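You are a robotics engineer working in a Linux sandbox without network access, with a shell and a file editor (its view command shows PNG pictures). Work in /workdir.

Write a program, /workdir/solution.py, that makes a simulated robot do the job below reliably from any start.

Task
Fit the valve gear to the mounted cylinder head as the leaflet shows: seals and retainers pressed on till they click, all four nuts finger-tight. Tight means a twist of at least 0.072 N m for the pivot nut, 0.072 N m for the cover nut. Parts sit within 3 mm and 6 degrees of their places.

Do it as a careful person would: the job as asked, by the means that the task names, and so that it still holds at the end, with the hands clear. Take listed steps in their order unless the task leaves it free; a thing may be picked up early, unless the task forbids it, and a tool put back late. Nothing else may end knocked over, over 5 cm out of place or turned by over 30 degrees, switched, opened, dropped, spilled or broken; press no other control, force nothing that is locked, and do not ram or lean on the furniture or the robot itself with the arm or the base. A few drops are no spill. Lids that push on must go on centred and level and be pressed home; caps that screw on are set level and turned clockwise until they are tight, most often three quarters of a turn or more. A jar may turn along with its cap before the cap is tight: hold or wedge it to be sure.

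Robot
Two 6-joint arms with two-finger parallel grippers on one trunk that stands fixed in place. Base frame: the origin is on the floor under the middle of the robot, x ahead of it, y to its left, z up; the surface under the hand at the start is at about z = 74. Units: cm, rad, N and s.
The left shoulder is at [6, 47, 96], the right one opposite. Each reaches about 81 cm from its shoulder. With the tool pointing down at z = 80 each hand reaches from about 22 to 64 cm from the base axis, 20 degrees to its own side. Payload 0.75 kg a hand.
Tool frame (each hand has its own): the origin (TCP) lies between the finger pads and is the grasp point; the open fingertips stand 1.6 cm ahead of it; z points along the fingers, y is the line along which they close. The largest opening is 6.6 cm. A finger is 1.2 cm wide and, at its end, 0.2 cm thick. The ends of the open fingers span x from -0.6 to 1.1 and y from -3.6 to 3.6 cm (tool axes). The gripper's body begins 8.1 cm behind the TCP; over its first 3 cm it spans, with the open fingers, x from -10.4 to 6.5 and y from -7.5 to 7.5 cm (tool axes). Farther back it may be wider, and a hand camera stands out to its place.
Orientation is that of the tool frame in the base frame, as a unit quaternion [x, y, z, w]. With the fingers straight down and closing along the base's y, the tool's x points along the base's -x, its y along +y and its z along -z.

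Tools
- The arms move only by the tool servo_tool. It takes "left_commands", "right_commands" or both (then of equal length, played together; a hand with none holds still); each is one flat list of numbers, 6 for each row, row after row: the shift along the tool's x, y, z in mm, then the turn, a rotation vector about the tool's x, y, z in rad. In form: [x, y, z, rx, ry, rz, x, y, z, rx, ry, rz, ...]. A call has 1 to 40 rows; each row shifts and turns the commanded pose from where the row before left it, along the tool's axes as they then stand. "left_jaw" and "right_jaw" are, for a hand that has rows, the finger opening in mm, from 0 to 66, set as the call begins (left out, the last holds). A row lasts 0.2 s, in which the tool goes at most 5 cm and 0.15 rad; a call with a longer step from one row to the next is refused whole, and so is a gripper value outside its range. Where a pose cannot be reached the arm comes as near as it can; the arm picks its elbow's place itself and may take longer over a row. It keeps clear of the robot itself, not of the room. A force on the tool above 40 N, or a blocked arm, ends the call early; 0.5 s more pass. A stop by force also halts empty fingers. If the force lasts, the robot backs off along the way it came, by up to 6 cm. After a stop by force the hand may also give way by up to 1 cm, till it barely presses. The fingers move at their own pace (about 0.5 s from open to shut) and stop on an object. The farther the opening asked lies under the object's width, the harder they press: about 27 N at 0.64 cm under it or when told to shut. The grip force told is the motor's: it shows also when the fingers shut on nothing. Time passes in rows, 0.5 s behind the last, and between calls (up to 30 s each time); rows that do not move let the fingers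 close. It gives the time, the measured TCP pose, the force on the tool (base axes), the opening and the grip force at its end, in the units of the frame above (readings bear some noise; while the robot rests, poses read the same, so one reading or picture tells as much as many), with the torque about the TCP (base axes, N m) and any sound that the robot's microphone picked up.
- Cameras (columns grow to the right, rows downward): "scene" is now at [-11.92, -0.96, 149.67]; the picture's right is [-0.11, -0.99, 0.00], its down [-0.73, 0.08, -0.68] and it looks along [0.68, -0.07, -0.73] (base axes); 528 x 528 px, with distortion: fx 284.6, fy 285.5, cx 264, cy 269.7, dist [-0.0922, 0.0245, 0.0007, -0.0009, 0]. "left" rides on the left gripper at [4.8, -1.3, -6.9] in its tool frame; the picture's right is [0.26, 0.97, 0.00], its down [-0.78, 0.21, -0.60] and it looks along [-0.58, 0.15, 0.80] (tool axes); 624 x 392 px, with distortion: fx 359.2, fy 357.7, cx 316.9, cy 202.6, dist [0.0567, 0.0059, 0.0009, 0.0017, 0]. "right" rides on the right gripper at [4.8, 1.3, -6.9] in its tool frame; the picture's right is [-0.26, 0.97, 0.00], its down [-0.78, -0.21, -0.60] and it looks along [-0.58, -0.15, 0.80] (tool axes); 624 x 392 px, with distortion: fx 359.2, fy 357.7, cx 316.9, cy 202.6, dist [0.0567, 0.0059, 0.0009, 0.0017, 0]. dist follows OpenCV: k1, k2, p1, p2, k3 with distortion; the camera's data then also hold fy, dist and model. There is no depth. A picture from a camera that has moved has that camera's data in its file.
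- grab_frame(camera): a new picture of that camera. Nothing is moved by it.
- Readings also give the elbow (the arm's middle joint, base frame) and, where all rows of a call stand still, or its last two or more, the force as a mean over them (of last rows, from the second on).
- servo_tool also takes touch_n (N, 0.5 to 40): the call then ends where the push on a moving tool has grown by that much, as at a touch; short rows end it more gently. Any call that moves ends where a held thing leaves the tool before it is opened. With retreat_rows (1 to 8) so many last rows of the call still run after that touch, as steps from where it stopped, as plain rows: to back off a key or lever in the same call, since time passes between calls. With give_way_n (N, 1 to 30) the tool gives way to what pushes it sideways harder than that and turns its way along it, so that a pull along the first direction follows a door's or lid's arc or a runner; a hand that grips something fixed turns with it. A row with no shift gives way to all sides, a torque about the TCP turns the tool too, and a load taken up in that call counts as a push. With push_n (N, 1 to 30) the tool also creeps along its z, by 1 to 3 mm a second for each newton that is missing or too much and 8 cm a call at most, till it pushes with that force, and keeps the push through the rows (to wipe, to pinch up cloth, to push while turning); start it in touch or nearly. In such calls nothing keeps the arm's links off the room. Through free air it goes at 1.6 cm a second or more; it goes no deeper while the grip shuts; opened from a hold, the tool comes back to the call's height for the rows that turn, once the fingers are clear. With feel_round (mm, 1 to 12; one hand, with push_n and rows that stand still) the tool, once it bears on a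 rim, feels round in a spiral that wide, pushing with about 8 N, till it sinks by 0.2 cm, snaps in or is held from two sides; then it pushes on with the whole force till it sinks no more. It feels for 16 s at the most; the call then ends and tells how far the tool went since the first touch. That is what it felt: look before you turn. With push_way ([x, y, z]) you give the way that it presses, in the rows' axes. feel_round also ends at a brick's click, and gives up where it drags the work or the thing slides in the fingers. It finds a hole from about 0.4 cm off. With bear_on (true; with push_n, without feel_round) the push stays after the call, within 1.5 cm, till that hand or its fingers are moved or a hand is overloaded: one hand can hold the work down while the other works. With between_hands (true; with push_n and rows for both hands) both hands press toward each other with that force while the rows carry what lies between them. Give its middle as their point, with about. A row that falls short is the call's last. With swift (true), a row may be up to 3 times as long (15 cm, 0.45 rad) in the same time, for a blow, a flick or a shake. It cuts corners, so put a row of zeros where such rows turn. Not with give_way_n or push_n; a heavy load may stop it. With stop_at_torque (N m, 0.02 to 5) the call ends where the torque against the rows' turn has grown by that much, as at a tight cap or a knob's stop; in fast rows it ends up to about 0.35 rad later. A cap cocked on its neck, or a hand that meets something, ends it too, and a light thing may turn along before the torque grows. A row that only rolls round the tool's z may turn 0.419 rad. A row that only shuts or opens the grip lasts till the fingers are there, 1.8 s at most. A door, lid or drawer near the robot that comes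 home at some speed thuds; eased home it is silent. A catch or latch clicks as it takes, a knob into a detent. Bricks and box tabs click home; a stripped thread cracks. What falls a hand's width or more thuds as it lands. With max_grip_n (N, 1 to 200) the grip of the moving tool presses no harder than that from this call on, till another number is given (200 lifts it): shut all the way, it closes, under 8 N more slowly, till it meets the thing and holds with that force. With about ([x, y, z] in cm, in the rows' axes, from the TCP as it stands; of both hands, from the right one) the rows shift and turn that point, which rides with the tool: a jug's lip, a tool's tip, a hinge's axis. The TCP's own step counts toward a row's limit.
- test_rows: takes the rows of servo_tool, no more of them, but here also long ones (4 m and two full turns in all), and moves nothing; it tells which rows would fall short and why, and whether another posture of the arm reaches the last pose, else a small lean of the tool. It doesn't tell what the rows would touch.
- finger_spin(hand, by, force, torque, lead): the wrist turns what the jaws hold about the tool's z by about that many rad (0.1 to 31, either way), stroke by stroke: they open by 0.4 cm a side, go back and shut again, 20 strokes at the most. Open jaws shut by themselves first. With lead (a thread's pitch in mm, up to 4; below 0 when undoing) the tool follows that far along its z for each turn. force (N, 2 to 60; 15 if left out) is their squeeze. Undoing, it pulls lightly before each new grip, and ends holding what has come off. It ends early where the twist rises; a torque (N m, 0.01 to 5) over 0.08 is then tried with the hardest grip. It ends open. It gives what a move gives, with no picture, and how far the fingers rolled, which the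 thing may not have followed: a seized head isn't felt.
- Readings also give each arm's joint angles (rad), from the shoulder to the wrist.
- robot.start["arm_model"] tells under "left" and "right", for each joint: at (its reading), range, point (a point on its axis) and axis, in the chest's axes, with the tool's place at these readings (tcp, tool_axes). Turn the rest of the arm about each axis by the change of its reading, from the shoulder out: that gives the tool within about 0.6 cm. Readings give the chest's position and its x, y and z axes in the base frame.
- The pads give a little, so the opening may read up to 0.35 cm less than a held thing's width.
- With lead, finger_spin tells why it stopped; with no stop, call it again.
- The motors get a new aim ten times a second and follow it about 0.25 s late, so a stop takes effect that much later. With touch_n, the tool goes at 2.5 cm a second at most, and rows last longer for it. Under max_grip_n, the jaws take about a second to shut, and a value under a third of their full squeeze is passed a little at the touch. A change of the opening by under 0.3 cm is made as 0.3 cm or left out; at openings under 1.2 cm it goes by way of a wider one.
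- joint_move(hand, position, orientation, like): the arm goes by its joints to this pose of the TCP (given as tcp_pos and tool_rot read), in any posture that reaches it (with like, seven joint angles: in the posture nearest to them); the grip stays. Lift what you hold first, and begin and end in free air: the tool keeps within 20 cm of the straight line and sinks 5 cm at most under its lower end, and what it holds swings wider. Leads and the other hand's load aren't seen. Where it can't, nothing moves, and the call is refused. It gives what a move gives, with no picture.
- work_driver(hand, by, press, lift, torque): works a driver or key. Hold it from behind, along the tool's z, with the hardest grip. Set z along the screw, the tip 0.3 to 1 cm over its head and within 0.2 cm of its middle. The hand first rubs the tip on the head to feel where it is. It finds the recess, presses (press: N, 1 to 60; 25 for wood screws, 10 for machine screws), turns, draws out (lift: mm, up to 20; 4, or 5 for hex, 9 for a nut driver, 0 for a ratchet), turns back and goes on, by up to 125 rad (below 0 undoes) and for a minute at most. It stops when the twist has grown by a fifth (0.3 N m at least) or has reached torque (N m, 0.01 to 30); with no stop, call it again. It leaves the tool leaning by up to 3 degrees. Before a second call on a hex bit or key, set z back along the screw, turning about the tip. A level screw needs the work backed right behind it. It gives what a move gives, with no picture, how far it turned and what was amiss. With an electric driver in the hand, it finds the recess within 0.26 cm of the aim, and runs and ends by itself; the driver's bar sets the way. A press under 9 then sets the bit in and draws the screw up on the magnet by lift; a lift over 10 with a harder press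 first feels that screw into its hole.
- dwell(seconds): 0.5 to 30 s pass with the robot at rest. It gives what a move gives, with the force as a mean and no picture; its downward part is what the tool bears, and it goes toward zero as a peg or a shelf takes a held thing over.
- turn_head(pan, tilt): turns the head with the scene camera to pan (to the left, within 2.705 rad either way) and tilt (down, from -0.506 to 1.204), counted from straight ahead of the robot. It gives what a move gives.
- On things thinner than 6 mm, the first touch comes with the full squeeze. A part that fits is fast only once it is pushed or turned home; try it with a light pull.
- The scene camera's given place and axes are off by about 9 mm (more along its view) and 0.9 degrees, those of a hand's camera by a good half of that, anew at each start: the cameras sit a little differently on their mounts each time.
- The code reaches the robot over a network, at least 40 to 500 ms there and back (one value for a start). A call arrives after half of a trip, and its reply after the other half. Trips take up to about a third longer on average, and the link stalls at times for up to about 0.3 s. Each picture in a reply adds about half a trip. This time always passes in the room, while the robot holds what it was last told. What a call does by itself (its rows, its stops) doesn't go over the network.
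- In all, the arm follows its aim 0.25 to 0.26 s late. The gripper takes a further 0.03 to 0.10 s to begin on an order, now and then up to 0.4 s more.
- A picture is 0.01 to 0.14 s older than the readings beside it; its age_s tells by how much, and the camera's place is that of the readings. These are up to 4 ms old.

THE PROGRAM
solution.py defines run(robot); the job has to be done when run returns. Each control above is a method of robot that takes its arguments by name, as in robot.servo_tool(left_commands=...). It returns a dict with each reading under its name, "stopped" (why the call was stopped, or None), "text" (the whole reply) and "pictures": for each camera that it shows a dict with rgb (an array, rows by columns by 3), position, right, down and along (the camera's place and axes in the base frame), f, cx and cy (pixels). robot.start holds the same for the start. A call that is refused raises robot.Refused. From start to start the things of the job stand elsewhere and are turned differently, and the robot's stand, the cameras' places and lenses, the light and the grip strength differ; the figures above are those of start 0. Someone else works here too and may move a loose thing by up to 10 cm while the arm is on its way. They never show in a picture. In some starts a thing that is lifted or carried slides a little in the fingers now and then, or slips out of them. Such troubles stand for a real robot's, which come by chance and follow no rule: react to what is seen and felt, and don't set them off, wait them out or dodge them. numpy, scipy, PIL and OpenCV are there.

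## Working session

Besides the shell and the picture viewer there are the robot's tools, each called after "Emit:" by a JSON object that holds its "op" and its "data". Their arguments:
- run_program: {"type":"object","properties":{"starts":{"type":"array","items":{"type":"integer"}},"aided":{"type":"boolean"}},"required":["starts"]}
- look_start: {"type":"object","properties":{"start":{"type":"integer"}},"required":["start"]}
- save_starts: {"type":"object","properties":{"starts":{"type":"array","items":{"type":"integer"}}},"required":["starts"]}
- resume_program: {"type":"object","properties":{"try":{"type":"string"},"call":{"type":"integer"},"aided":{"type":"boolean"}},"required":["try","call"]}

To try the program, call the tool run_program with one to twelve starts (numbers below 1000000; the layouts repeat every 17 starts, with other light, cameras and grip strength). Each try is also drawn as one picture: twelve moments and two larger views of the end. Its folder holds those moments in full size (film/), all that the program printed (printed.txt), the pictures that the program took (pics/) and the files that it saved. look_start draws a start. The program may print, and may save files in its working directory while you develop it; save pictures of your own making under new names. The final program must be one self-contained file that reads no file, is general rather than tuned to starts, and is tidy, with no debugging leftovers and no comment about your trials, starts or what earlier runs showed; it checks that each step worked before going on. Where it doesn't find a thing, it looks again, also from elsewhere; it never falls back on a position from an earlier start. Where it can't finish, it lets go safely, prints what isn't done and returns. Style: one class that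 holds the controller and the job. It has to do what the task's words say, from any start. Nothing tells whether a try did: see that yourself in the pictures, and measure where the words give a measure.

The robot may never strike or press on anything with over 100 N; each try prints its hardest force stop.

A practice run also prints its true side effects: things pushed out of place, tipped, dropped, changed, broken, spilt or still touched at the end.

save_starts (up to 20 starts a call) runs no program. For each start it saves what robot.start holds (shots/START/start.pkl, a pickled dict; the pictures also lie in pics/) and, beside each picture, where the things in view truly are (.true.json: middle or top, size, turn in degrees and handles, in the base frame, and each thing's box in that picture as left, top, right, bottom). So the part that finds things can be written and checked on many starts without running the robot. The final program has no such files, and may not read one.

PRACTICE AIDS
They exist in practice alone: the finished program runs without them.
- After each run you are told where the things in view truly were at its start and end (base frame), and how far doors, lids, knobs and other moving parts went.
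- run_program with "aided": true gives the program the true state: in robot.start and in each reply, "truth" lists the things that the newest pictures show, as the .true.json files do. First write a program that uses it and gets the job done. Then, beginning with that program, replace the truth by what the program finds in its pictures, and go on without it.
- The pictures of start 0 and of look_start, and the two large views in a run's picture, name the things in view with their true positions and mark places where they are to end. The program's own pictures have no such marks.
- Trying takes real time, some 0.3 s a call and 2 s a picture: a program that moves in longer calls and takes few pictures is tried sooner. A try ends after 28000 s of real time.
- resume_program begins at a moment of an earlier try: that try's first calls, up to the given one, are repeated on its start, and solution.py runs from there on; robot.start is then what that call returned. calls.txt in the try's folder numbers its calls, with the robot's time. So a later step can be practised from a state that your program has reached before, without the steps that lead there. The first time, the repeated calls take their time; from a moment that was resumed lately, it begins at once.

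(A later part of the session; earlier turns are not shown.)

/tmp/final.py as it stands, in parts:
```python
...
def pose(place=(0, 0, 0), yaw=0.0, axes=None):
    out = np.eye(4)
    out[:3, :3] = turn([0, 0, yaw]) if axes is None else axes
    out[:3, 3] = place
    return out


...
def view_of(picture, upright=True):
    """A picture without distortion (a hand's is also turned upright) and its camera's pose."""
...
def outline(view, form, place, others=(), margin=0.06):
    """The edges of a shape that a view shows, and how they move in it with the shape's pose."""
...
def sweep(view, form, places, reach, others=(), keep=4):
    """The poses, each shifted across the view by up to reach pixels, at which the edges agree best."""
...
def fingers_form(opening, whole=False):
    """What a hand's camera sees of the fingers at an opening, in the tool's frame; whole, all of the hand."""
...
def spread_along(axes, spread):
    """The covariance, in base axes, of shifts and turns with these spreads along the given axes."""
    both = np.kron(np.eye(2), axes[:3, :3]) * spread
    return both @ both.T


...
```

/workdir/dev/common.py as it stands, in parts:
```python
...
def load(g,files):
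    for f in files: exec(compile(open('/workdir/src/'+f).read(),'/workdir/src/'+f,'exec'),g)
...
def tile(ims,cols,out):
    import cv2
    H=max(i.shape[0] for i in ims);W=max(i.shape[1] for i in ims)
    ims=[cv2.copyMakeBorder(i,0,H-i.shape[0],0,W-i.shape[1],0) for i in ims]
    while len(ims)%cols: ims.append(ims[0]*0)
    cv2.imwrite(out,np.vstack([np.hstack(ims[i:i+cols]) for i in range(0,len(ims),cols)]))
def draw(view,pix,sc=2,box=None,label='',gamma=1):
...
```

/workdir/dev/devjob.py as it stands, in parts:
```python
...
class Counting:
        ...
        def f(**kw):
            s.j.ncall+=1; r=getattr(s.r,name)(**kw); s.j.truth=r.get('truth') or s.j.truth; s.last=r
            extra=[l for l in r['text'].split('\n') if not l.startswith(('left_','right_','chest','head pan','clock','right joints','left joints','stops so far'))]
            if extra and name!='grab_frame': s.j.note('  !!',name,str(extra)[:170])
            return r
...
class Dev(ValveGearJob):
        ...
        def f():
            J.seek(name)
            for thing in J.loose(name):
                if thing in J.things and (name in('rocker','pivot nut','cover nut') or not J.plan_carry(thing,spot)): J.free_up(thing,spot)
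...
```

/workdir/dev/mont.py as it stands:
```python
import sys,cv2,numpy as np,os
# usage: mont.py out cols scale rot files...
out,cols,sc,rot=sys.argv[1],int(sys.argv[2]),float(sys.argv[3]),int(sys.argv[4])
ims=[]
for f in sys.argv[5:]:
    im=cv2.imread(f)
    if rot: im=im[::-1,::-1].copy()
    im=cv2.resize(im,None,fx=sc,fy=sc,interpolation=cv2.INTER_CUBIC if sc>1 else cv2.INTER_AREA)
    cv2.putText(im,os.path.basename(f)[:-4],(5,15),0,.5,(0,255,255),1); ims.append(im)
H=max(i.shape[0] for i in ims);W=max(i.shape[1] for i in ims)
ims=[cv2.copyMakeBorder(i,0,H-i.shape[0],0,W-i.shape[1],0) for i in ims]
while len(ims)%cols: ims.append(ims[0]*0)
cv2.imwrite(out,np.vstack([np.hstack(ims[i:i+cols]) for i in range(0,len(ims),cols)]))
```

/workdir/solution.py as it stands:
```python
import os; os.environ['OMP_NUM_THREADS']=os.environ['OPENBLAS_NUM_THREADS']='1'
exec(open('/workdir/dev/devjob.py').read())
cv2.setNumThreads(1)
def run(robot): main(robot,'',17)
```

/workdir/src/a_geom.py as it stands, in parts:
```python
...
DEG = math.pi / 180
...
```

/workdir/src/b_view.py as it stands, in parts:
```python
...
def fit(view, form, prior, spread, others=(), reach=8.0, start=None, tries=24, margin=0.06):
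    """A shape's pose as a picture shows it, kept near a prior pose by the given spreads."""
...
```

```bash
cd /workdir; cat > dev/lg.sh <<'E'
#!/bin/sh
# usage: lg.sh run  -> condensed log
grep -v '^\S* \S*   v[0-9]\|rolled\|down mm\|stroke \|press [0-9]\|CHECKPOINT [0-9]\|shove option' /workdir/runs/$1/log.txt | cut -c1-${2:-190}
E
chmod +x dev/lg.sh; cat runs/045_start71/log.txt | cut -c1-200; echo ======; dev/lg.sh 045_start84 | awk '/PLAN gasket/{p=1} p' | head -50
```

```text
7 #5 head [53.08  8.3 ] 0.68 leaflet [79.44  0.78] 0.95
32 #13 fingers [0.45 0.59 0.49 0.48] [3.03 1.77 2.84 1.71]
37 #15 fingers [0.45 0.59 0.49 0.48 0.71] [3.03 1.77 2.84 1.71 0.84]
44 #17 fingers [0.45 0.59 0.49 0.48 0.71 0.46] [3.03 1.77 2.84 1.71 0.84 2.85]
52 #19 fingers [0.45 0.59 0.49 0.48 0.71 0.46 0.52] [3.03 1.77 2.84 1.71 0.84 2.85 2.86]
52 #19 FAILED Traceback (most recent call last):
  File "<string>", line 113, in main
  File "job", line 1637, in get_ready
  File "job", line 1367, in learn_arm
<run_path>.Trouble: the left camera does not show the fingers

52 #19 cpu 14.49
======
2081 #943 PLAN gasket [ 58.71 -24.33] right t25 A c3.3 at[-4.7 -2.3] h89>91 
2103 #954 gripped gasket 0.64 7.7
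2116 #964     over 16.00 mm [0.2 1.4] z 16.45 deg [ 0.2 -0.1  0.2] F [8. 6. 0.] w 0.61 TRUE [ 0.1  0.2 16.6] yaw 0 tilt 1
2120 #967     past mm [-0.7 -0.8] z 15.31 deg [ 0.1 -2.3 -0.6] F [-4. -2.  1.] w 0.64 TRUE [ 0.   0.  15.4] yaw 0 tilt 2
2131 #973 INSPECT v144 gasket score 0.50 sure 0.55 len 264 seat 0.55 other 0.52 [-0.06 -0.03  9.25] yaw -0 tilt 1 True TRUE [ 0.1  0.  11.9] yaw 0 tilt 24
2139 #975 INSPECT v145 gasket score 0.52 sure 0.57 len 243 seat 0.57 other 0.45 [0.01 0.03 9.17] yaw -0 tilt 1 True TRUE [ 0.1  0.  11.9] yaw 0 tilt 24
2152 #978 INSPECT v146 gasket score 0.58 sure 0.58 len 328 seat 0.55 other 0.58 [ 0.81  0.   11.02] yaw 4 tilt 26 False TRUE [ 0.1  0.  11.9] yaw 0 tilt 24
2162 #980    finds []
2162 #980 explored left 104.06 {'gasket': 1}
2165 #982    finds [('sticks', 1.1, 0), ('cover nut', 0.92, 0)]
2165 #982 explored left 86.0 {'gasket': 1}
2178 #985    finds [('cover', 0.59, 0)]
2178 #985 explored left 80.86 {'gasket': 1}
2190 #988    finds [('sticks', 1.0, 0), ('cover nut', 0.98, 0)]
2190 #988 explored right 72.01 {'gasket': 1}
2200 #990    finds []
2200 #990 explored right 68.29 {'gasket': 1}
2210 #992    finds [('sticks', 1.07, 0)]
2210 #992 explored right 65.52 {'gasket': 1}
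2210 #992 TROUBLE the gasket is caught where no hand can take it
2210 #992 CHECKPOINT t02 call 992
2227 #995 INSPECT v153 gasket score 0.58 sure 0.58 len 411 seat 0.56 other 0.58 [ 0.05  0.   11.95] yaw 6 tilt 32 False TRUE [ 0.1  0.  11.9] yaw 0 tilt 24
2235 #997 INSPECT v154 gasket score 0.57 sure 0.58 len 221 seat 0.58 other 0.48 [0.01 0.   9.16] yaw -0 tilt 0 True TRUE [ 0.1  0.  11.9] yaw 0 tilt 24
2247 #1000 INSPECT v155 gasket score 0.57 sure 0.62 len 211 seat 0.62 other 0.57 [-0.04  0.05  9.25] yaw 0 tilt 1 True TRUE [ 0.1  0.  11.9] yaw 0 tilt 24
2257 #1002    finds []
2257 #1002 explored left 110.38 {'gasket': 1}
2268 #1005    finds [('sticks', 0.85, 0), ('cover nut', 0.96, 0), ('cover nut', 0.95, 0)]
2268 #1005 explored left 94.72 {'gasket': 1}
2271 #1007    finds [('sticks', 0.89, 0)]
2271 #1007 explored left 84.54 {'gasket': 1}
2276 #1009    finds []
2276 #1009 explored left 78.82 {'gasket': 1}
2284 #1012    finds [('sticks', 0.92, 0)]
2284 #1012 explored right 69.94 {'gasket': 1}
2288 #1014    finds [('sticks', 0.9, 0), ('cover nut', 0.98, 0), ('cover nut', 0.95, 0)]
2288 #1014 explored right 66.54 {'gasket': 1}
2288 #1014 DONE gasket TRUE [ 0.1  0.  11.9] yaw 0 tilt 24
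2288 #1014 PLAN cover [59.43 17.77] left t15 B c5.9 at[0. 0.] h-76>-30 STAGE [39.09 -5.79]
2309 #1024 gripped cover 2.14 33.0
2334 #1032 PLAN cover [39.09 -5.79] right t40 B c3.0 at[0. 0.] h150>1 
2353 #1042 gripped cover 2.14 32.6
2374 #1052     over 16.00 mm [0.7 0.6] z 16.49 deg [-0.1 -0.   0.2] F [ 2.  3. -3.] w 2.14
2379 #1055     past mm [1.3 0.6] z 15.83 deg [-0.4 -0.5  0. ] F [ 5.  7. -1.] w 2.14 TRUE [ 0.2  0.  15.9] yaw 0 tilt 1
2386 #1061     over 16.00 mm [-0.6 -0.9] z 15.84 deg [-0.2  0.   0.1] F [5. 7. 3.] w 2.14
2396 #1064     past mm [-0.5 -0.3] z 15.58 deg [ 0.  -0.2 -0.1] F [11. 14.  1.] w 2.14 TRUE [ 0.  -0.1 15.5] yaw 0 tilt 2
2411 #1072 INSPECT v172 cover score 0.71 sure 0.71 len 412 seat 0.43 other 0.71 [ 0.04 -0.05 13.06] yaw -0 tilt 2 False TRUE [ 0.   0.  12.9] yaw 0 tilt 2
2415 #1074 INSPECT v173 cover score 0.70 sure 0.70 len 359 seat 0.47 other 0.70 [-0.01 -0.1  13.13] yaw -0 tilt 3 False TRUE [ 0.   0.  12.9] yaw 0 tilt 2
2415 #1074 PLAN cover [55.5  -2.26] right t40 B c3.7 at[0. 0.] h1>1 
2430 #1082 gripped cover 2.14 33.3
2439 #1091     over 16.00 mm [1.2 2. ] z 16.33 deg [ 0.4 -0.2  0.2] F [ 6.  6. -2.] w 2.14
```

```bash
cd /workdir; for d in runs/045_*; do echo $d $(stat -c %y $d/solution.py | cut -c6-16) $(stat -c %y $d/v001.pkl | cut -c6-16) $(stat -c %y $d/log.txt | cut -c6-16) $(tail -1 $d/log.txt); done; for d in runs/028_*; do echo $d $(stat -c %y $d/solution.py | cut -c6-16)  $(stat -c %y $d/log.txt | cut -c6-16); done; uptime
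```

```text
runs/045_start69 01-02 06:28 01-02 06:28 01-02 07:21 2279 #1035 cpu 236.69
runs/045_start70 01-02 06:28 01-02 06:29 01-02 07:45 3328 #1527 cpu 193.5
runs/045_start71 01-02 06:28 01-02 06:28 01-02 06:29 52 #19 cpu 14.49
runs/045_start72 01-02 06:28 01-02 06:29 01-02 07:15 2221 #807 cpu 446.89
runs/045_start73 01-02 06:28 01-02 06:29 01-02 07:39 2907 #1064 cpu 546.73
runs/045_start75 01-02 06:28 01-02 06:28 01-02 07:40 3115 #1275 cpu 237.55
runs/045_start76 01-02 06:28 01-02 06:29 01-02 06:58 1382 #543 cpu 198.08
runs/045_start77 01-02 06:28 01-02 06:29 01-02 07:36 2983 #1364 cpu 186.31
runs/045_start81 01-02 06:28 01-02 06:28 01-02 07:24 2521 #1163 cpu 194.15
runs/045_start82 01-02 06:28 01-02 06:29 01-02 08:05 4032 #1539 cpu 909.2
runs/045_start83 01-02 06:28 01-02 06:28 01-02 07:12 1841 #695 cpu 551.63
runs/045_start84 01-02 06:28 01-02 06:28 01-02 08:03 3927 #1933 cpu 374.7
runs/028_start36 01-01 21:43 01-01 22:15
runs/028_start37 01-01 21:42 01-01 22:38
runs/028_start39 01-01 21:42 01-01 22:21
runs/028_start43 01-01 21:43 01-01 22:52
runs/028_start44 01-01 21:43 01-01 22:48
runs/028_start47 01-01 21:43 01-01 22:01
runs/028_start50 01-01 21:42 01-01 22:51
runs/028_start51 01-01 21:42 01-01 22:36
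 21:13:10 up 1 day,  9:46,  0 users,  load average: 0.00, 0.00, 0.00
```

```bash
cd /workdir; grep -v '^\S* \S*   v[0-9]' runs/045_start84/log.txt | awk '/PLAN gasket/{p=1} p' | sed -n '7,14p' | cut -c1-170; echo ===72; dev/lg.sh 045_start72 150 | awk '/DONE plate/{p=1} p' | grep -v 'explored\|finds \[\]' | head -44; echo ===83;  dev/lg.sh 045_start83 150 | awk '/DONE plate/{p=1} p' | grep -v 'explored\|finds \[\]' | head -24; echo ===76;  dev/lg.sh 045_start76 150 | awk '/DONE plate/{p=1} p' | grep -v 'explored\|finds \[\]' | head -26
```

```text
2120 #967     past mm [-0.7 -0.8] z 15.31 deg [ 0.1 -2.3 -0.6] F [-4. -2.  1.] w 0.64 TRUE [ 0.   0.  15.4] yaw 0 tilt 2
2123 #969     rolled score 0.62 len 111 [-1.7  3.1  4.6] [ 4.6 -3.5  2.7]
2123 #969     down mm [-0.8  3.7] z 15.26 deg [ 4.9 -3.4  2.6] F [-12.  -8.  -0.] w 0.64 TRUE [ 0.2  0.1 15.1] yaw 0 tilt 7
2131 #973 INSPECT v144 gasket score 0.50 sure 0.55 len 264 seat 0.55 other 0.52 [-0.06 -0.03  9.25] yaw -0 tilt 1 True TRUE [ 0.1  0.  11.9] yaw 0 tilt 24
2139 #975 INSPECT v145 gasket score 0.52 sure 0.57 len 243 seat 0.57 other 0.45 [0.01 0.03 9.17] yaw -0 tilt 1 True TRUE [ 0.1  0.  11.9] yaw 0 tilt 24
2152 #978 INSPECT v146 gasket score 0.58 sure 0.58 len 328 seat 0.55 other 0.58 [ 0.81  0.   11.02] yaw 4 tilt 26 False TRUE [ 0.1  0.  11.9] yaw 0 tilt 24
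2162 #980    finds []
2162 #980 explored left 104.06 {'gasket': 1}
===72
975 #412 DONE plate TRUE [0.49 0.   9.4 ] yaw 0 tilt 0
975 #412 PLAN rod [40.42 31.45] left t35 B c1.3 at[0. 0.] h150>-109 
997 #420 gripped rod 0.48 31.8
1010 #428     over 9.50 mm [-0.4 -0.5] z 9.56 deg [0.1 0.1 0.2] F [ 5. -1.  2.] w 0.48
1012 #431     past mm [-0.7  0.8] z 8.72 deg [0.1 0.3 0.4] F [15. -8.  1.] w 0.48 TRUE [2.9 2.2 8.7] yaw 109 tilt 0
1016 #434     over 8.40 mm [-0.1  0.6] z 8.59 deg [ 0.  -0.  -0.2] F [-13.   6.  -2.] w 0.48
1025 #437     past mm [ 1.2 -0. ] z 7.84 deg [ 0.1 -0.   0.1] F [ 3. -2. -3.] w 0.48 TRUE [3.  2.2 7.8] yaw 107 tilt 0
1044 #446 INSPECT v113 rod score 0.62 sure 0.67 len 26 seat 0.67 other 0.57 [2.81 2.2  1.5 ] yaw -140 tilt 1 True TRUE [2.8 2.3 1.6] yaw 107 tilt 0
1047 #448 INSPECT v114 rod score 0.88 sure 0.93 len 28 seat 0.93 other 0.77 [2.8  2.21 1.49] yaw -140 tilt 1 True TRUE [2.8 2.3 1.6] yaw 107 tilt 0
1047 #448 DONE rod TRUE [2.8 2.3 1.6] yaw 107 tilt 0
1047 #448 PLAN rod [40.46 27.45] left t25 B c1.4 at[0. 0.] h150>-79 
1066 #456 gripped rod 0.0 25.1
1068 #457 TROUBLE the fingers missed the rod
1068 #457 CHECKPOINT t02 call 457
1074 #460    finds [('pivot nut', 1.06, 0), ('pivot nut', 0.98, 0)]
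1084 #462    finds [('cover nut', 0.81, 0), ('rod', 0.61, 90)]
1094 #464    finds [('pivot nut', 1.05, 0)]
1094 #464 PLAN rod [40.46 27.44] left t30 B c1.4 at[0. 0.] h150>-79 
1115 #472 gripped rod 0.0 25.2
1116 #473 TROUBLE the fingers missed the rod
1116 #473 CHECKPOINT t03 call 473
1122 #476    finds [('pivot nut', 1.03, 0), ('rod', 0.64, 90)]
1126 #478    finds [('pivot nut', 0.98, 0), ('pivot nut', 0.98, 0), ('cover nut', 0.71, 0)]
1129 #480    finds [('cover', 0.8, 0)]
1139 #482    finds [('pivot nut', 1.0, 0)]
1142 #484    finds [('cover', 0.69, 0), ('pivot nut', 1.03, 0), ('pivot nut', 0.98, 0)]
1146 #486    finds [('cover', 0.6, 0), ('pivot nut', 1.07, 0), ('pivot nut', 1.04, 0), ('rod', 0.56, 90)]
1171 #492    finds [('sticks', 0.92, 0), ('gasket', 0.89, 0), ('rocker', 1.17, 0), ('rocker', 1.08, 0), ('cover nut', 1.1, 0)]
1182 #494    finds [('cover', 0.59, 0), ('pivot nut', 0.97, 0)]
1195 #497    finds [('sticks', 0.77, 0), ('rocker', 1.05, 0), ('cover nut', 1.09, 0), ('cover nut', 0.97, 0)]
1204 #499    finds [('rocker', 1.06, 0), ('pivot nut', 0.98, 0), ('rod', 0.59, 90)]
1209 #501    finds [('cover', 0.99, 0)]
1219 #504    finds [('sticks', 0.77, 0), ('gasket', 0.77, 0), ('rocker', 0.96, 0), ('cover nut', 1.06, 0)]
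1230 #506    finds [('sticks', 0.86, 0), ('cover nut', 0.95, 0), ('cover nut', 0.94, 0)]
1239 #508    finds [('gasket', 1.0, 0), ('sticks', 0.86, 0)]
1251 #511    finds [('rocker', 1.02, 0), ('rocker', 1.01, 0), ('pivot nut', 0.99, 0)]
1269 #516    finds [('cover', 0.94, 0), ('pivot nut', 0.97, 0), ('pivot nut', 0.79, 0)]
1275 #518    finds [('cover', 1.01, 0)]
1278 #520    finds [('cover', 0.97, 0)]
1278 #520 TROUBLE the rod is nowhere to be seen
1278 #520 CHECKPOINT t04 call 520
1290 #523    finds [('rocker', 1.03, 0), ('pivot nut', 1.09, 0)]
1302 #526    finds [('sticks', 0.99, 0), ('rocker', 1.05, 0), ('cover nut', 1.12, 0), ('cover nut', 0.96, 0)]
1308 #528    finds [('cover', 0.97, 0)]
===83
723 #369 DONE plate TRUE [0.39 0.   9.4 ] yaw 0 tilt 0
723 #369 SHOVE cover nut [59.81 14.36] [ 1.75 -4.15  0.  ] left rod 20.0 True
723 #369   before TRUE -
763 #377 gripped rod 0.48 31.1
799 #388    finds [('sticks', 0.73, 0)]
802 #390    finds [('gasket', 0.94, 0), ('sticks', 0.87, 0)]
811 #392    finds [('cover nut', 0.89, 0)]
811 #392   after TRUE [11.4 -9.1  0. ] yaw 33 tilt 0 expected [10.01 -7.9 ]
811 #392 SHOVE cover nut [61.25 13.1 ] [ 0.03 -4.5   0.  ] left rod 20.23 True
811 #392   before TRUE [11.4 -9.1  0. ] yaw 33 tilt 0
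851 #401    finds [('cover nut', 1.03, 0)]
851 #401   after TRUE [ 11.7 -12.1   0. ] yaw 41 tilt 0 expected [11.35 -8.98]
892 #409     over 3.00 mm [0.4 0.5] z 3.33 deg [ 0.1 -0.   0.1] F [-2. -0. -2.] w 0.48
909 #413     past mm [4.6 0.4] z 3.05 deg [-0.3 -1.1 -0.3] F [ 5.  1. 21.] w 0.48 TRUE [-9.7 24.2  3.4] yaw 0 tilt 4
915 #419     over 3.00 mm [-0.3 -0.3] z 3.37 deg [-0.1  0.1  0. ] F [ 0. -1.  3.] w 0.48
931 #423     past mm [ 0.5 -0.8] z 2.08 deg [-0.6  0.4 -0.1] F [-7. -1.  1.] w 0.48 TRUE [-10.5  24.    2.5] yaw -2 tilt 12
938 #427 PLAN rod [40.19 46.05] left t10 B c0.5 at[0. 0.] h-160>-160 
952 #435 gripped rod 0.0 24.3
954 #436 TROUBLE the fingers missed the rod
954 #436 CHECKPOINT t04 call 436
961 #439    finds [('rocker', 0.97, 0), ('rocker', 0.87, 0), ('cover nut', 0.96, 0), ('pivot nut', 0.96, 0), ('rod', 0.64, 90)]
961 #439 SHOVE cover nut [61.54 10.08] [-1.69 -4.17  0.  ] left rod 35.0 True
961 #439   before TRUE [-17.6  27.5   0. ] yaw 85 tilt 0
1003 #447 gripped rod 0.44 31.5
===76
713 #309 DONE plate TRUE [0.49 0.   9.4 ] yaw 0 tilt 0
713 #309 SHOVE rocker [59.68 -1.7 ] [ 1.71 -4.16  0.  ] right rod 70.0 True
713 #309   before TRUE [-18.7 -14.9   0. ] yaw -35 tilt 0
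740 #319 gripped rod 0.45 32.7
768 #332    finds [('cover nut', 1.0, 0)]
773 #334    finds [('cover nut', 1.12, 0), ('rocker', 0.99, 0)]
773 #334   after TRUE [ 9.1 -3.2  0. ] yaw 67 tilt 0 expected [11.01 -6.79]
799 #344     over 3.00 mm [-0.1 -2.8] z 3.56 deg [-0.9  0.1 -0.1] F [ 2.  7. -6.] w 0.45
830 #350     past mm [-9.3 -7.3] z 3.48 deg [-2.8  5.4 -0.2] F [0. 1. 5.] w 0.45 TRUE [-9.  20.5  3.4] yaw -28 tilt 5
842 #356     over 3.00 mm [-0.  -0.6] z 3.46 deg [-0.2  0.  -0. ] F [0. 0. 1.] w 0.45
873 #362     past mm [-4.4 -7.2] z 3.29 deg [-2.5  1.8 -0.2] F [-0.  2.  8.] w 0.45 TRUE [-9.3 20.3  3.4] yaw -29 tilt 4
883 #366     over 3.00 mm [ 0.1 -1.1] z 3.3 deg [ 0.1 -0.1  0.1] F [-3. -9.  2.] w 0.45
912 #372     past mm [-1.4 -1.8] z 1.67 deg [-0.7  1.6  0.1] F [-2. -4.  2.] w 0.45 TRUE [-9.5 20.   1.7] yaw -26 tilt 1
921 #375 PLAN rod [40.77 25.57] left t30 B c1.7 at[0. 0.] h150>0 
971 #385 gripped rod 0.45 33.5
988 #394     over 9.50 mm [0.3 0.5] z 9.84 deg [ 0.1 -0.1 -0.1] F [ 11. -11.   2.] w 0.45
991 #397     past mm [-4.3  2.3] z 8.89 deg [ 1.1  2.3 -0.1] F [-3.  3.  1.] w 0.45 TRUE [3.  2.1 8.5] yaw -149 tilt 0
997 #401     over 8.40 mm [-0.5  2.1] z 8.54 deg [0.3 0.1 0. ] F [-4.  5.  1.] w 0.45
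1007 #404     past mm [-9.1  4.4] z 7.5 deg [ 1.8  5.3 -0.4] F [ 2. -5. -2.] w 0.45 TRUE [3.  2.2 7.1] yaw -150 tilt 1
1028 #413 INSPECT v94 rod score 0.75 sure 0.80 len 26 seat 0.80 other 0.66 [2.8  2.19 1.48] yaw -30 tilt 0 True TRUE [2.9 2.1 1.6] yaw -150 tilt 1
1028 #413 DONE rod TRUE [2.9 2.1 1.6] yaw -150 tilt 1
1028 #413 PLAN rod [40.91 21.72] left t35 B c1.8 at[0. 0.] h149>-70 
1072 #421 gripped rod 0.45 32.9
1092 #430     over 9.50 mm [-0.6 -0.1] z 9.69 deg [0.  0.2 0.3] F [-3.  3.  1.] w 0.45
1095 #433     past mm [3.  0.8] z 9.02 deg [-0.5 -0.3 -0. ] F [-1.  0.  2.] w 0.45 TRUE [ 3.4 -3.4 10.1] yaw 115 tilt 13
1099 #436     over 8.40 mm [-0.5  0.7] z 8.6 deg [0.2 0.1 0. ] F [ 2. -2.  0.] w 0.45
```

```bash
cd /workdir; python3 dev/mont.py /tmp/m.png 3 0.55 0 runs/045_start71/v001.jpg runs/045_start71/v002.jpg runs/045_start71/v005.jpg runs/045_start84/v144.jpg runs/045_start84/v146.jpg runs/045_start84/v155.jpg
```

```text
(no output)
```

View /tmp/m.png

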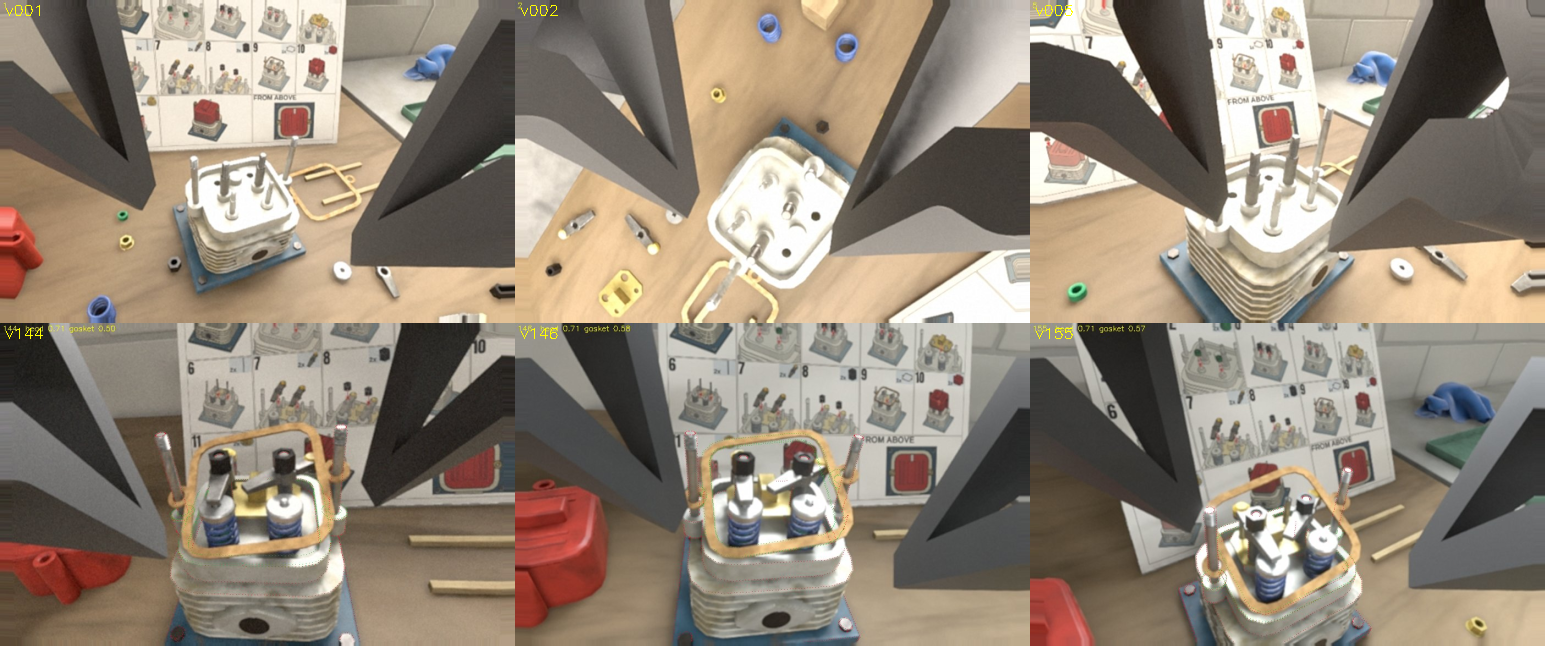

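```bash
cd /workdir; cat > dev/hist.py <<'E'
import sys,glob,pickle,os
import numpy as np
# usage: hist.py name run... -> true pose of parts of that name on the head, whenever it changes
name=sys.argv[1]
for run in sys.argv[2:]:
    last={}; out=[]
    for p in sorted(glob.glob(run+'/v*.pkl')):
        for t in pickle.load(open(p,'rb'))['truth'] or []:
            if t['name']==name and t['centre'][2]>float(os.environ.get('Z',86)):
                k=round(t['centre'][1]/2); key=(round(t['yaw']/3),round(t['centre'][2]*4),round(t['tilt']/3))
                if last.get(k)!=key: last[k]=key; out.append('%s y%.1f z%.1f yaw%d t%d'%(p[-7:-4],t['centre'][1],t['centre'][2],t['yaw'],t['tilt']))
    print(run[-7:],'; '.join(out[-int(os.environ.get('N',5)):]))
E
python3 dev/hist.py 'rocker arm' runs/045_start{69,70,73,75,77,81,82}; N=14 python3 dev/hist.py 'rocker arm' runs/045_start84; grep -v '^\S* \S*   v[0-9]' runs/045_start84/log.txt | awk '/DONE rocker/{p++} p>=2' | grep -v CHECKP | cut -c1-170 | head -50
```

```text
start69 117 y24.3 z86.7 yaw-90 t1; 120 y19.7 z89.7 yaw-91 t1; 121 y19.8 z89.3 yaw-91 t1; 122 y19.8 z88.3 yaw-90 t2; 123 y19.7 z86.7 yaw-90 t1
start70 125 y0.1 z90.2 yaw-90 t1; 126 y-0.2 z89.3 yaw-91 t2; 127 y-0.2 z87.7 yaw-91 t11; 128 y-0.2 z86.7 yaw-90 t0; 136 y4.2 z86.7 yaw-85 t1
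start73 094 y-5.8 z86.7 yaw-90 t0; 097 y-10.0 z90.0 yaw-90 t1; 098 y-10.4 z89.2 yaw-90 t1; 099 y-10.2 z88.0 yaw-90 t1; 100 y-10.2 z86.7 yaw-90 t0
start75 127 y-10.1 z89.5 yaw-90 t2; 128 y-10.2 z88.4 yaw-90 t2; 129 y-10.2 z89.5 yaw-90 t2; 130 y-10.2 z88.2 yaw-90 t1; 131 y-10.2 z86.7 yaw-91 t0
start77 089 y-0.8 z86.7 yaw-90 t1; 092 y-5.2 z89.7 yaw-91 t0; 093 y-5.2 z89.1 yaw-91 t1; 094 y-5.3 z88.0 yaw-90 t1; 095 y-5.2 z86.7 yaw-90 t0
start81 112 y9.2 z86.7 yaw-90 t0; 115 y4.7 z90.4 yaw-90 t1; 116 y4.7 z89.1 yaw-90 t1; 117 y4.8 z87.4 yaw-91 t1; 118 y4.8 z86.7 yaw-91 t0
start82 236 y-20.1 z89.7 yaw-93 t1; 237 y-20.2 z89.5 yaw-91 t1; 238 y-20.1 z88.0 yaw-90 t2; 239 y-20.2 z86.7 yaw-91 t0; 247 y-15.7 z86.7 yaw-91 t1
start84 106 y-1.0 z89.6 yaw-90 t1; 107 y-0.8 z89.0 yaw-90 t1; 108 y-0.8 z87.9 yaw-90 t2; 109 y-0.8 z86.7 yaw-90 t0; 115 y-5.0 z90.1 yaw-88 t0; 116 y-5.3 z89.0 yaw-90 t0; 117 y-5.2 z87.8 yaw-90 t0; 118 y-5.2 z86.7 yaw-90 t0; 137 y-5.2 z86.6 yaw-146 t0; 179 y-5.2 z86.6 yaw-145 t0
1042 #486 DONE rocker TRUE [ 0.5 -2.2 12.1] yaw 0 tilt 0
1042 #486 PLAN pivot nut [49.78 29.56] left t0 A c5.1 at[0. 0.] h99>75 STAGE [42.17  8.46]
1062 #496 gripped pivot nut 1.31 32.5
1073 #503 PLAN pivot nut [42.17  8.46] right t35 A c2.2 at[0. 0.] h75>71 
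1090 #512 gripped pivot nut 1.31 33.2
1106 #521     on mm [ 0.7 -1. ] z 13.72 deg [ 0.1 -0.  -0.2] F [-6. -7.  8.] w 1.31
1110 #522     turned mm [0.8 0.1] z 13.64 deg [  0.   -0.  -59.6] F [-10. -14.   2.] w 1.31
1113 #524     pulled mm [-0.  -0.1] z 13.69 deg [ -0.1  -0.2 -59.4] F [  8.   6. -14.] w 1.31 TRUE [ 0.5  2.2 13.8] yaw 161 tilt 0
1119 #529 INSPECT v127 pivot nut score 0.87 sure 0.87 len 52 seat 0.57 other 0.87 [ 0.43  2.2  13.64] yaw -20 tilt 1 False TRUE [ 0.5  2.2 13.8] yaw 161 tilt 0
1119 #529 STROKES right [40.   72.14 12.14] 0
1133 #536    stroke 0 [1.34 1.34] 13.64 0.0 [2.3 1.  0.4]
1204 #570    stroke 6 [1.34 1.34] 13.52 0.0 [5.7 7.8 0. ]
1272 #600    stroke 12 [1.34 1.34] 13.39 0.0 [-6.2 -7.7 -0.8]
1339 #629    stroke 18 [1.34 1.34] 13.27 0.0 [-5.6 -6.2 -1.3]
1402 #654    stroke 24 [1.34 1.34] 13.14 0.0 [-6.1 -8.2 -0.9]
1469 #683    stroke 30 [1.34 1.34] 13.05 0.0 [ 0.5  0.3 -0.6]
1522 #704    stroke 35 [1.38 1.5 ] 13.05 0.0 [-5.6 -7.3 -1.3]
1536 #711    stroke 36 [1.47 1.34 1.38 1.5  1.5 ] 13.05 0.0 [-4.3 -5.9 -0.7]
1542 #715 INSPECT v129 pivot nut score 0.82 sure 0.87 len 53 seat 0.87 other 0.50 [ 0.4   2.18 12.94] yaw 14 tilt 1 True TRUE [ 0.5  2.2 13. ] yaw -162 tilt 0
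1542 #715 DONE pivot nut TRUE [ 0.5  2.2 13. ] yaw -162 tilt 0
1542 #715 PLAN pivot nut [35.54  2.52] right t30 A c2.3 at[0. 0.] h102>71 
1554 #723 gripped pivot nut 1.31 32.9
1571 #732     on mm [0.3 0.1] z 13.72 deg [-0.2  0.2  0.2] F [-6. -5. 10.] w 1.31
1575 #733     turned mm [0.3 0.3] z 13.69 deg [ -0.2  -0.1 -59.3] F [-13. -14.   1.] w 1.31
1577 #735     pulled mm [ 0.1 -0. ] z 13.68 deg [ -0.1  -0.1 -59. ] F [ -1.  -4. -17.] w 1.31 TRUE [ 0.5 -2.2 13.8] yaw -19 tilt 0
1583 #740 INSPECT v135 pivot nut score 0.83 sure 0.83 len 53 seat 0.57 other 0.83 [ 0.43 -2.19 13.63] yaw -19 tilt 1 False TRUE [ 0.5 -2.2 13.8] yaw -19 tilt 0
1583 #740 STROKES left [ 45.   -14.85 -74.85] 0
1601 #748    stroke 0 [1.34 1.34] 13.63 0.0 [10.7 -8.   2.1]
1671 #775    stroke 6 [1.34 1.34] 13.52 0.0 [-4.8  4.8 -1.1]
1742 #803    stroke 12 [1.34 1.34] 13.39 0.0 [-1.3  1.3 -0.7]
1810 #828    stroke 18 [1.34 1.34] 13.27 0.0 [-2.5  2.  -0.9]
1887 #860    stroke 24 [1.73 1.54] 13.14 0.0 [-9.2  7.1 -0.9]
1964 #895    stroke 30 [1.34 1.34] 13.05 0.1 [-8.5  7.1 -1. ]
2036 #923    stroke 36 [1.34 1.34] 13.05 0.1 [-7.4  5.4 -0.5]
2060 #932    stroke 38 [1.54 1.34] 13.05 0.1 [ 2.7 -1.8  2.1]
2076 #939    stroke 39 [1.34 1.47 1.54 1.47 1.34] 13.05 0.1 [ 0.1 -0.8 -0.1]
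2081 #943 INSPECT v137 pivot nut score 0.75 sure 0.80 len 39 seat 0.80 other 0.47 [ 0.33 -2.19 12.92] yaw 12 tilt 1 True TRUE [ 0.5 -2.2 13. ] yaw -105 tilt 0
2081 #943 DONE pivot nut TRUE [ 0.5 -2.2 13. ] yaw -105 tilt 0
2081 #943 PLAN gasket [ 58.71 -24.33] right t25 A c3.3 at[-4.7 -2.3] h89>91 
2103 #954 gripped gasket 0.64 7.7
2108 #957     rolled score 0.76 len 125 [ 0.6 -0.3 -0.4] [-0.2 -0.4 -0.8]
2110 #959     rolled score 0.76 len 126 [ 0.1 -0.2 -0.1] [-0.3 -0.1 -0.2]
2116 #964     over 16.00 mm [0.2 1.4] z 16.45 deg [ 0.2 -0.1  0.2] F [8. 6. 0.] w 0.61 TRUE [ 0.1  0.2 16.6] yaw 0 tilt 1
2120 #967     rolled score 0.77 len 113 [ 0.4 -0.4  1.9] [ 0.1 -2.3 -0.5]
2120 #967     past mm [-0.7 -0.8] z 15.31 deg [ 0.1 -2.3 -0.6] F [-4. -2.  1.] w 0.64 TRUE [ 0.   0.  15.4] yaw 0 tilt 2
2123 #969     rolled score 0.62 len 111 [-1.7  3.1  4.6] [ 4.6 -3.5  2.7]
2123 #969     down mm [-0.8  3.7] z 15.26 deg [ 4.9 -3.4  2.6] F [-12.  -8.  -0.] w 0.64 TRUE [ 0.2  0.1 15.1] yaw 0 tilt 7
2131 #973 INSPECT v144 gasket score 0.50 sure 0.55 len 264 seat 0.55 other 0.52 [-0.06 -0.03  9.25] yaw -0 tilt 1 True TRUE [ 0.1  0.  11.9] yaw 0 tilt 24
2139 #975 INSPECT v145 gasket score 0.52 sure 0.57 len 243 seat 0.57 other 0.45 [0.01 0.03 9.17] yaw -0 tilt 1 True TRUE [ 0.1  0.  11.9] yaw 0 tilt 24
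2152 #978 INSPECT v146 gasket score 0.58 sure 0.58 len 328 seat 0.55 other 0.58 [ 0.81  0.   11.02] yaw 4 tilt 26 False TRUE [ 0.1  0.  11.9] yaw 0 tilt 24
```

```bash
cd /workdir; cat > /tmp/t3.py <<'E'
import sys; sys.path.insert(0,'/workdir/dev')
exec(open('/workdir/dev/devjob.py').read())
ims=[]
for k in (1,2,3,4,5):
    d=pickle.load(open('/workdir/runs/045_start71/v%03d.pkl'%k,'rb')); v=view_of(d['picture']); m=d['mount']; v.pose=m; form=fingers_form(round(d['opening'],2))
    cover=spread_along(m,[0.7,0.7,1.2,*[0.6*DEG]*3]); places=[pose(m[:3,2]*s) for s in np.linspace(-4,4,33)]
    fs=[fit(v,form,np.eye(4),cover,start=s) for s in sweep(v,form,places,130,keep=10)]; fs.sort(key=lambda f:-f.score)
    print(k,d['opening'],[(round(f.score,2),f.pose[:3,3].round(2).tolist()) for f in fs[:3]])
    if k in(1,2,5): ims.append(draw(v,[outline(v,form,np.eye(4)).pixels,outline(v,form,fs[0].pose).pixels],.8))
tile(ims,3,'/tmp/m.png')
E
OMP_NUM_THREADS=1 python3 /tmp/t3.py; grep -h fingers runs/045*/log.txt | grep -v TROUBLE | grep -v SHOVE | cut -c1-80 | head -30
```

```text
1 6.59 [(0.44, [2.0, -0.49, -1.96]), (0.43, [2.39, -0.53, -3.3]), (0.42, [2.1, -0.5, -2.3])]
2 4.49 [(0.32, [0.26, 0.33, 3.7]), (0.26, [0.08, 0.27, 3.28]), (0.25, [-0.01, 0.35, 3.46])]
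3 6.59 [(0.49, [0.61, -0.05, 2.85]), (0.37, [0.74, -0.08, 2.15]), (0.37, [0.6, -0.17, 2.75])]
4 6.59 [(0.4, [1.81, -0.61, -1.34]), (0.39, [2.34, -0.57, -3.13]), (0.35, [2.11, -0.24, -2.75])]
5 3.51 [(0.47, [2.35, -0.52, -2.89]), (0.47, [2.32, -0.49, -2.8]), (0.3, [-0.04, 2.48, 1.03])]
32 #13 fingers [0.72 0.75 0.73 0.71] [0.8  0.77 0.81 0.81]
64 #23 fingers [0.77 0.69 0.75 0.78] [0.39 0.36 0.4  0.39]
35 #13 fingers [0.68 0.75 0.73 0.63] [-0.06 -0.05 -0.05 -0.05]
66 #22 fingers [0.68 0.71 0.71 0.63] [-0.35 -0.33 -0.35 -0.35]
32 #13 fingers [0.45 0.59 0.49 0.48] [3.03 1.77 2.84 1.71]
37 #15 fingers [0.45 0.59 0.49 0.48 0.71] [3.03 1.77 2.84 1.71 0.84]
44 #17 fingers [0.45 0.59 0.49 0.48 0.71 0.46] [3.03 1.77 2.84 1.71 0.84 2.85]
52 #19 fingers [0.45 0.59 0.49 0.48 0.71 0.46 0.52] [3.03 1.77 2.84 1.71 0.84 2.
<run_path>.Trouble: the left camera does not show the fingers
33 #13 fingers [0.75 0.76 0.77 0.74] [0.11 0.13 0.11 0.13]
64 #22 fingers [0.69 0.69 0.71 0.75] [0.04 0.06 0.04 0.04]
38 #13 fingers [0.77 0.73 0.75 0.66] [0.32 0.35 0.32 0.32]
72 #22 fingers [0.66 0.67 0.69 0.7 ] [-0.01  0.03 -0.   -0.01]
37 #13 fingers [0.73 0.79 0.75 0.64] [-0.2  -0.16 -0.2  -0.21]
69 #22 fingers [0.72 0.7  0.73 0.75] [-0.13 -0.09 -0.12 -0.12]
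36 #13 fingers [0.58 0.61 0.56 0.55] [-0.45 -0.36 -0.49 -0.29]
69 #22 fingers [0.75 0.77 0.7  0.77] [0.77 0.78 0.77 0.77]
34 #13 fingers [0.7  0.72 0.69 0.65] [-0.84 -0.8  -0.82 -0.82]
66 #22 fingers [0.72 0.76 0.73 0.71] [-0.37 -0.35 -0.36 -0.36]
32 #13 fingers [0.64 0.74 0.71 0.6 ] [-0.77 -0.75 -0.76 -0.76]
62 #22 fingers [0.7  0.74 0.75 0.7 ] [0.21 0.23 0.21 0.21]
37 #14 fingers [0.75 0.75 0.72 0.7 ] [0.28 0.32 0.3  0.28]
68 #23 fingers [0.73 0.63 0.73 0.73] [-0.23 -0.19 -0.23 -0.23]
31 #13 fingers [0.59 0.72 0.68 0.67] [-0.28 -0.29 -0.28 -0.28]
63 #23 fingers [0.75 0.7  0.72 0.73] [0.5  0.49 0.52 0.5 ]
34 #13 fingers [0.62 0.7  0.66 0.65] [-0.08 -0.02  0.07 -0.07]
64 #22 fingers [0.75 0.73 0.73 0.75] [-0.36 -0.32 -0.36 -0.36]
```

```bash
cd /workdir; ls; ls runs | tail -20; wc -l src/*; cat dev/go.sh
```

```text
dev
pics
runs
shots
solution.py
src
start0
037_start51
038_start51
039_start51
040_start44
041_start39
042_start39
043_start39
044_start68
045_start69
045_start70
045_start71
045_start72
045_start73
045_start75
045_start76
045_start77
045_start81
045_start82
045_start83
045_start84
   193 src/a_geom.py
   209 src/b_view.py
   249 src/c_parts.py
    87 src/d_arm.py
   268 src/e_drive.py
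   195 src/f_see.py
   468 src/g_plan.py
   385 src/h_act.py
   322 src/i_find.py
   148 src/j_job.py
  2524 total
#!/bin/sh
# usage: go.sh [resume] [upto]
printf "import os; os.environ['OMP_NUM_THREADS']=os.environ['OPENBLAS_NUM_THREADS']='1'\nexec(open('/workdir/dev/devjob.py').read())\ncv2.setNumThreads(1)\ndef run(robot): main(robot,'%s',%s)\n" "$1" "${2:-17}" > /workdir/solution.py
```

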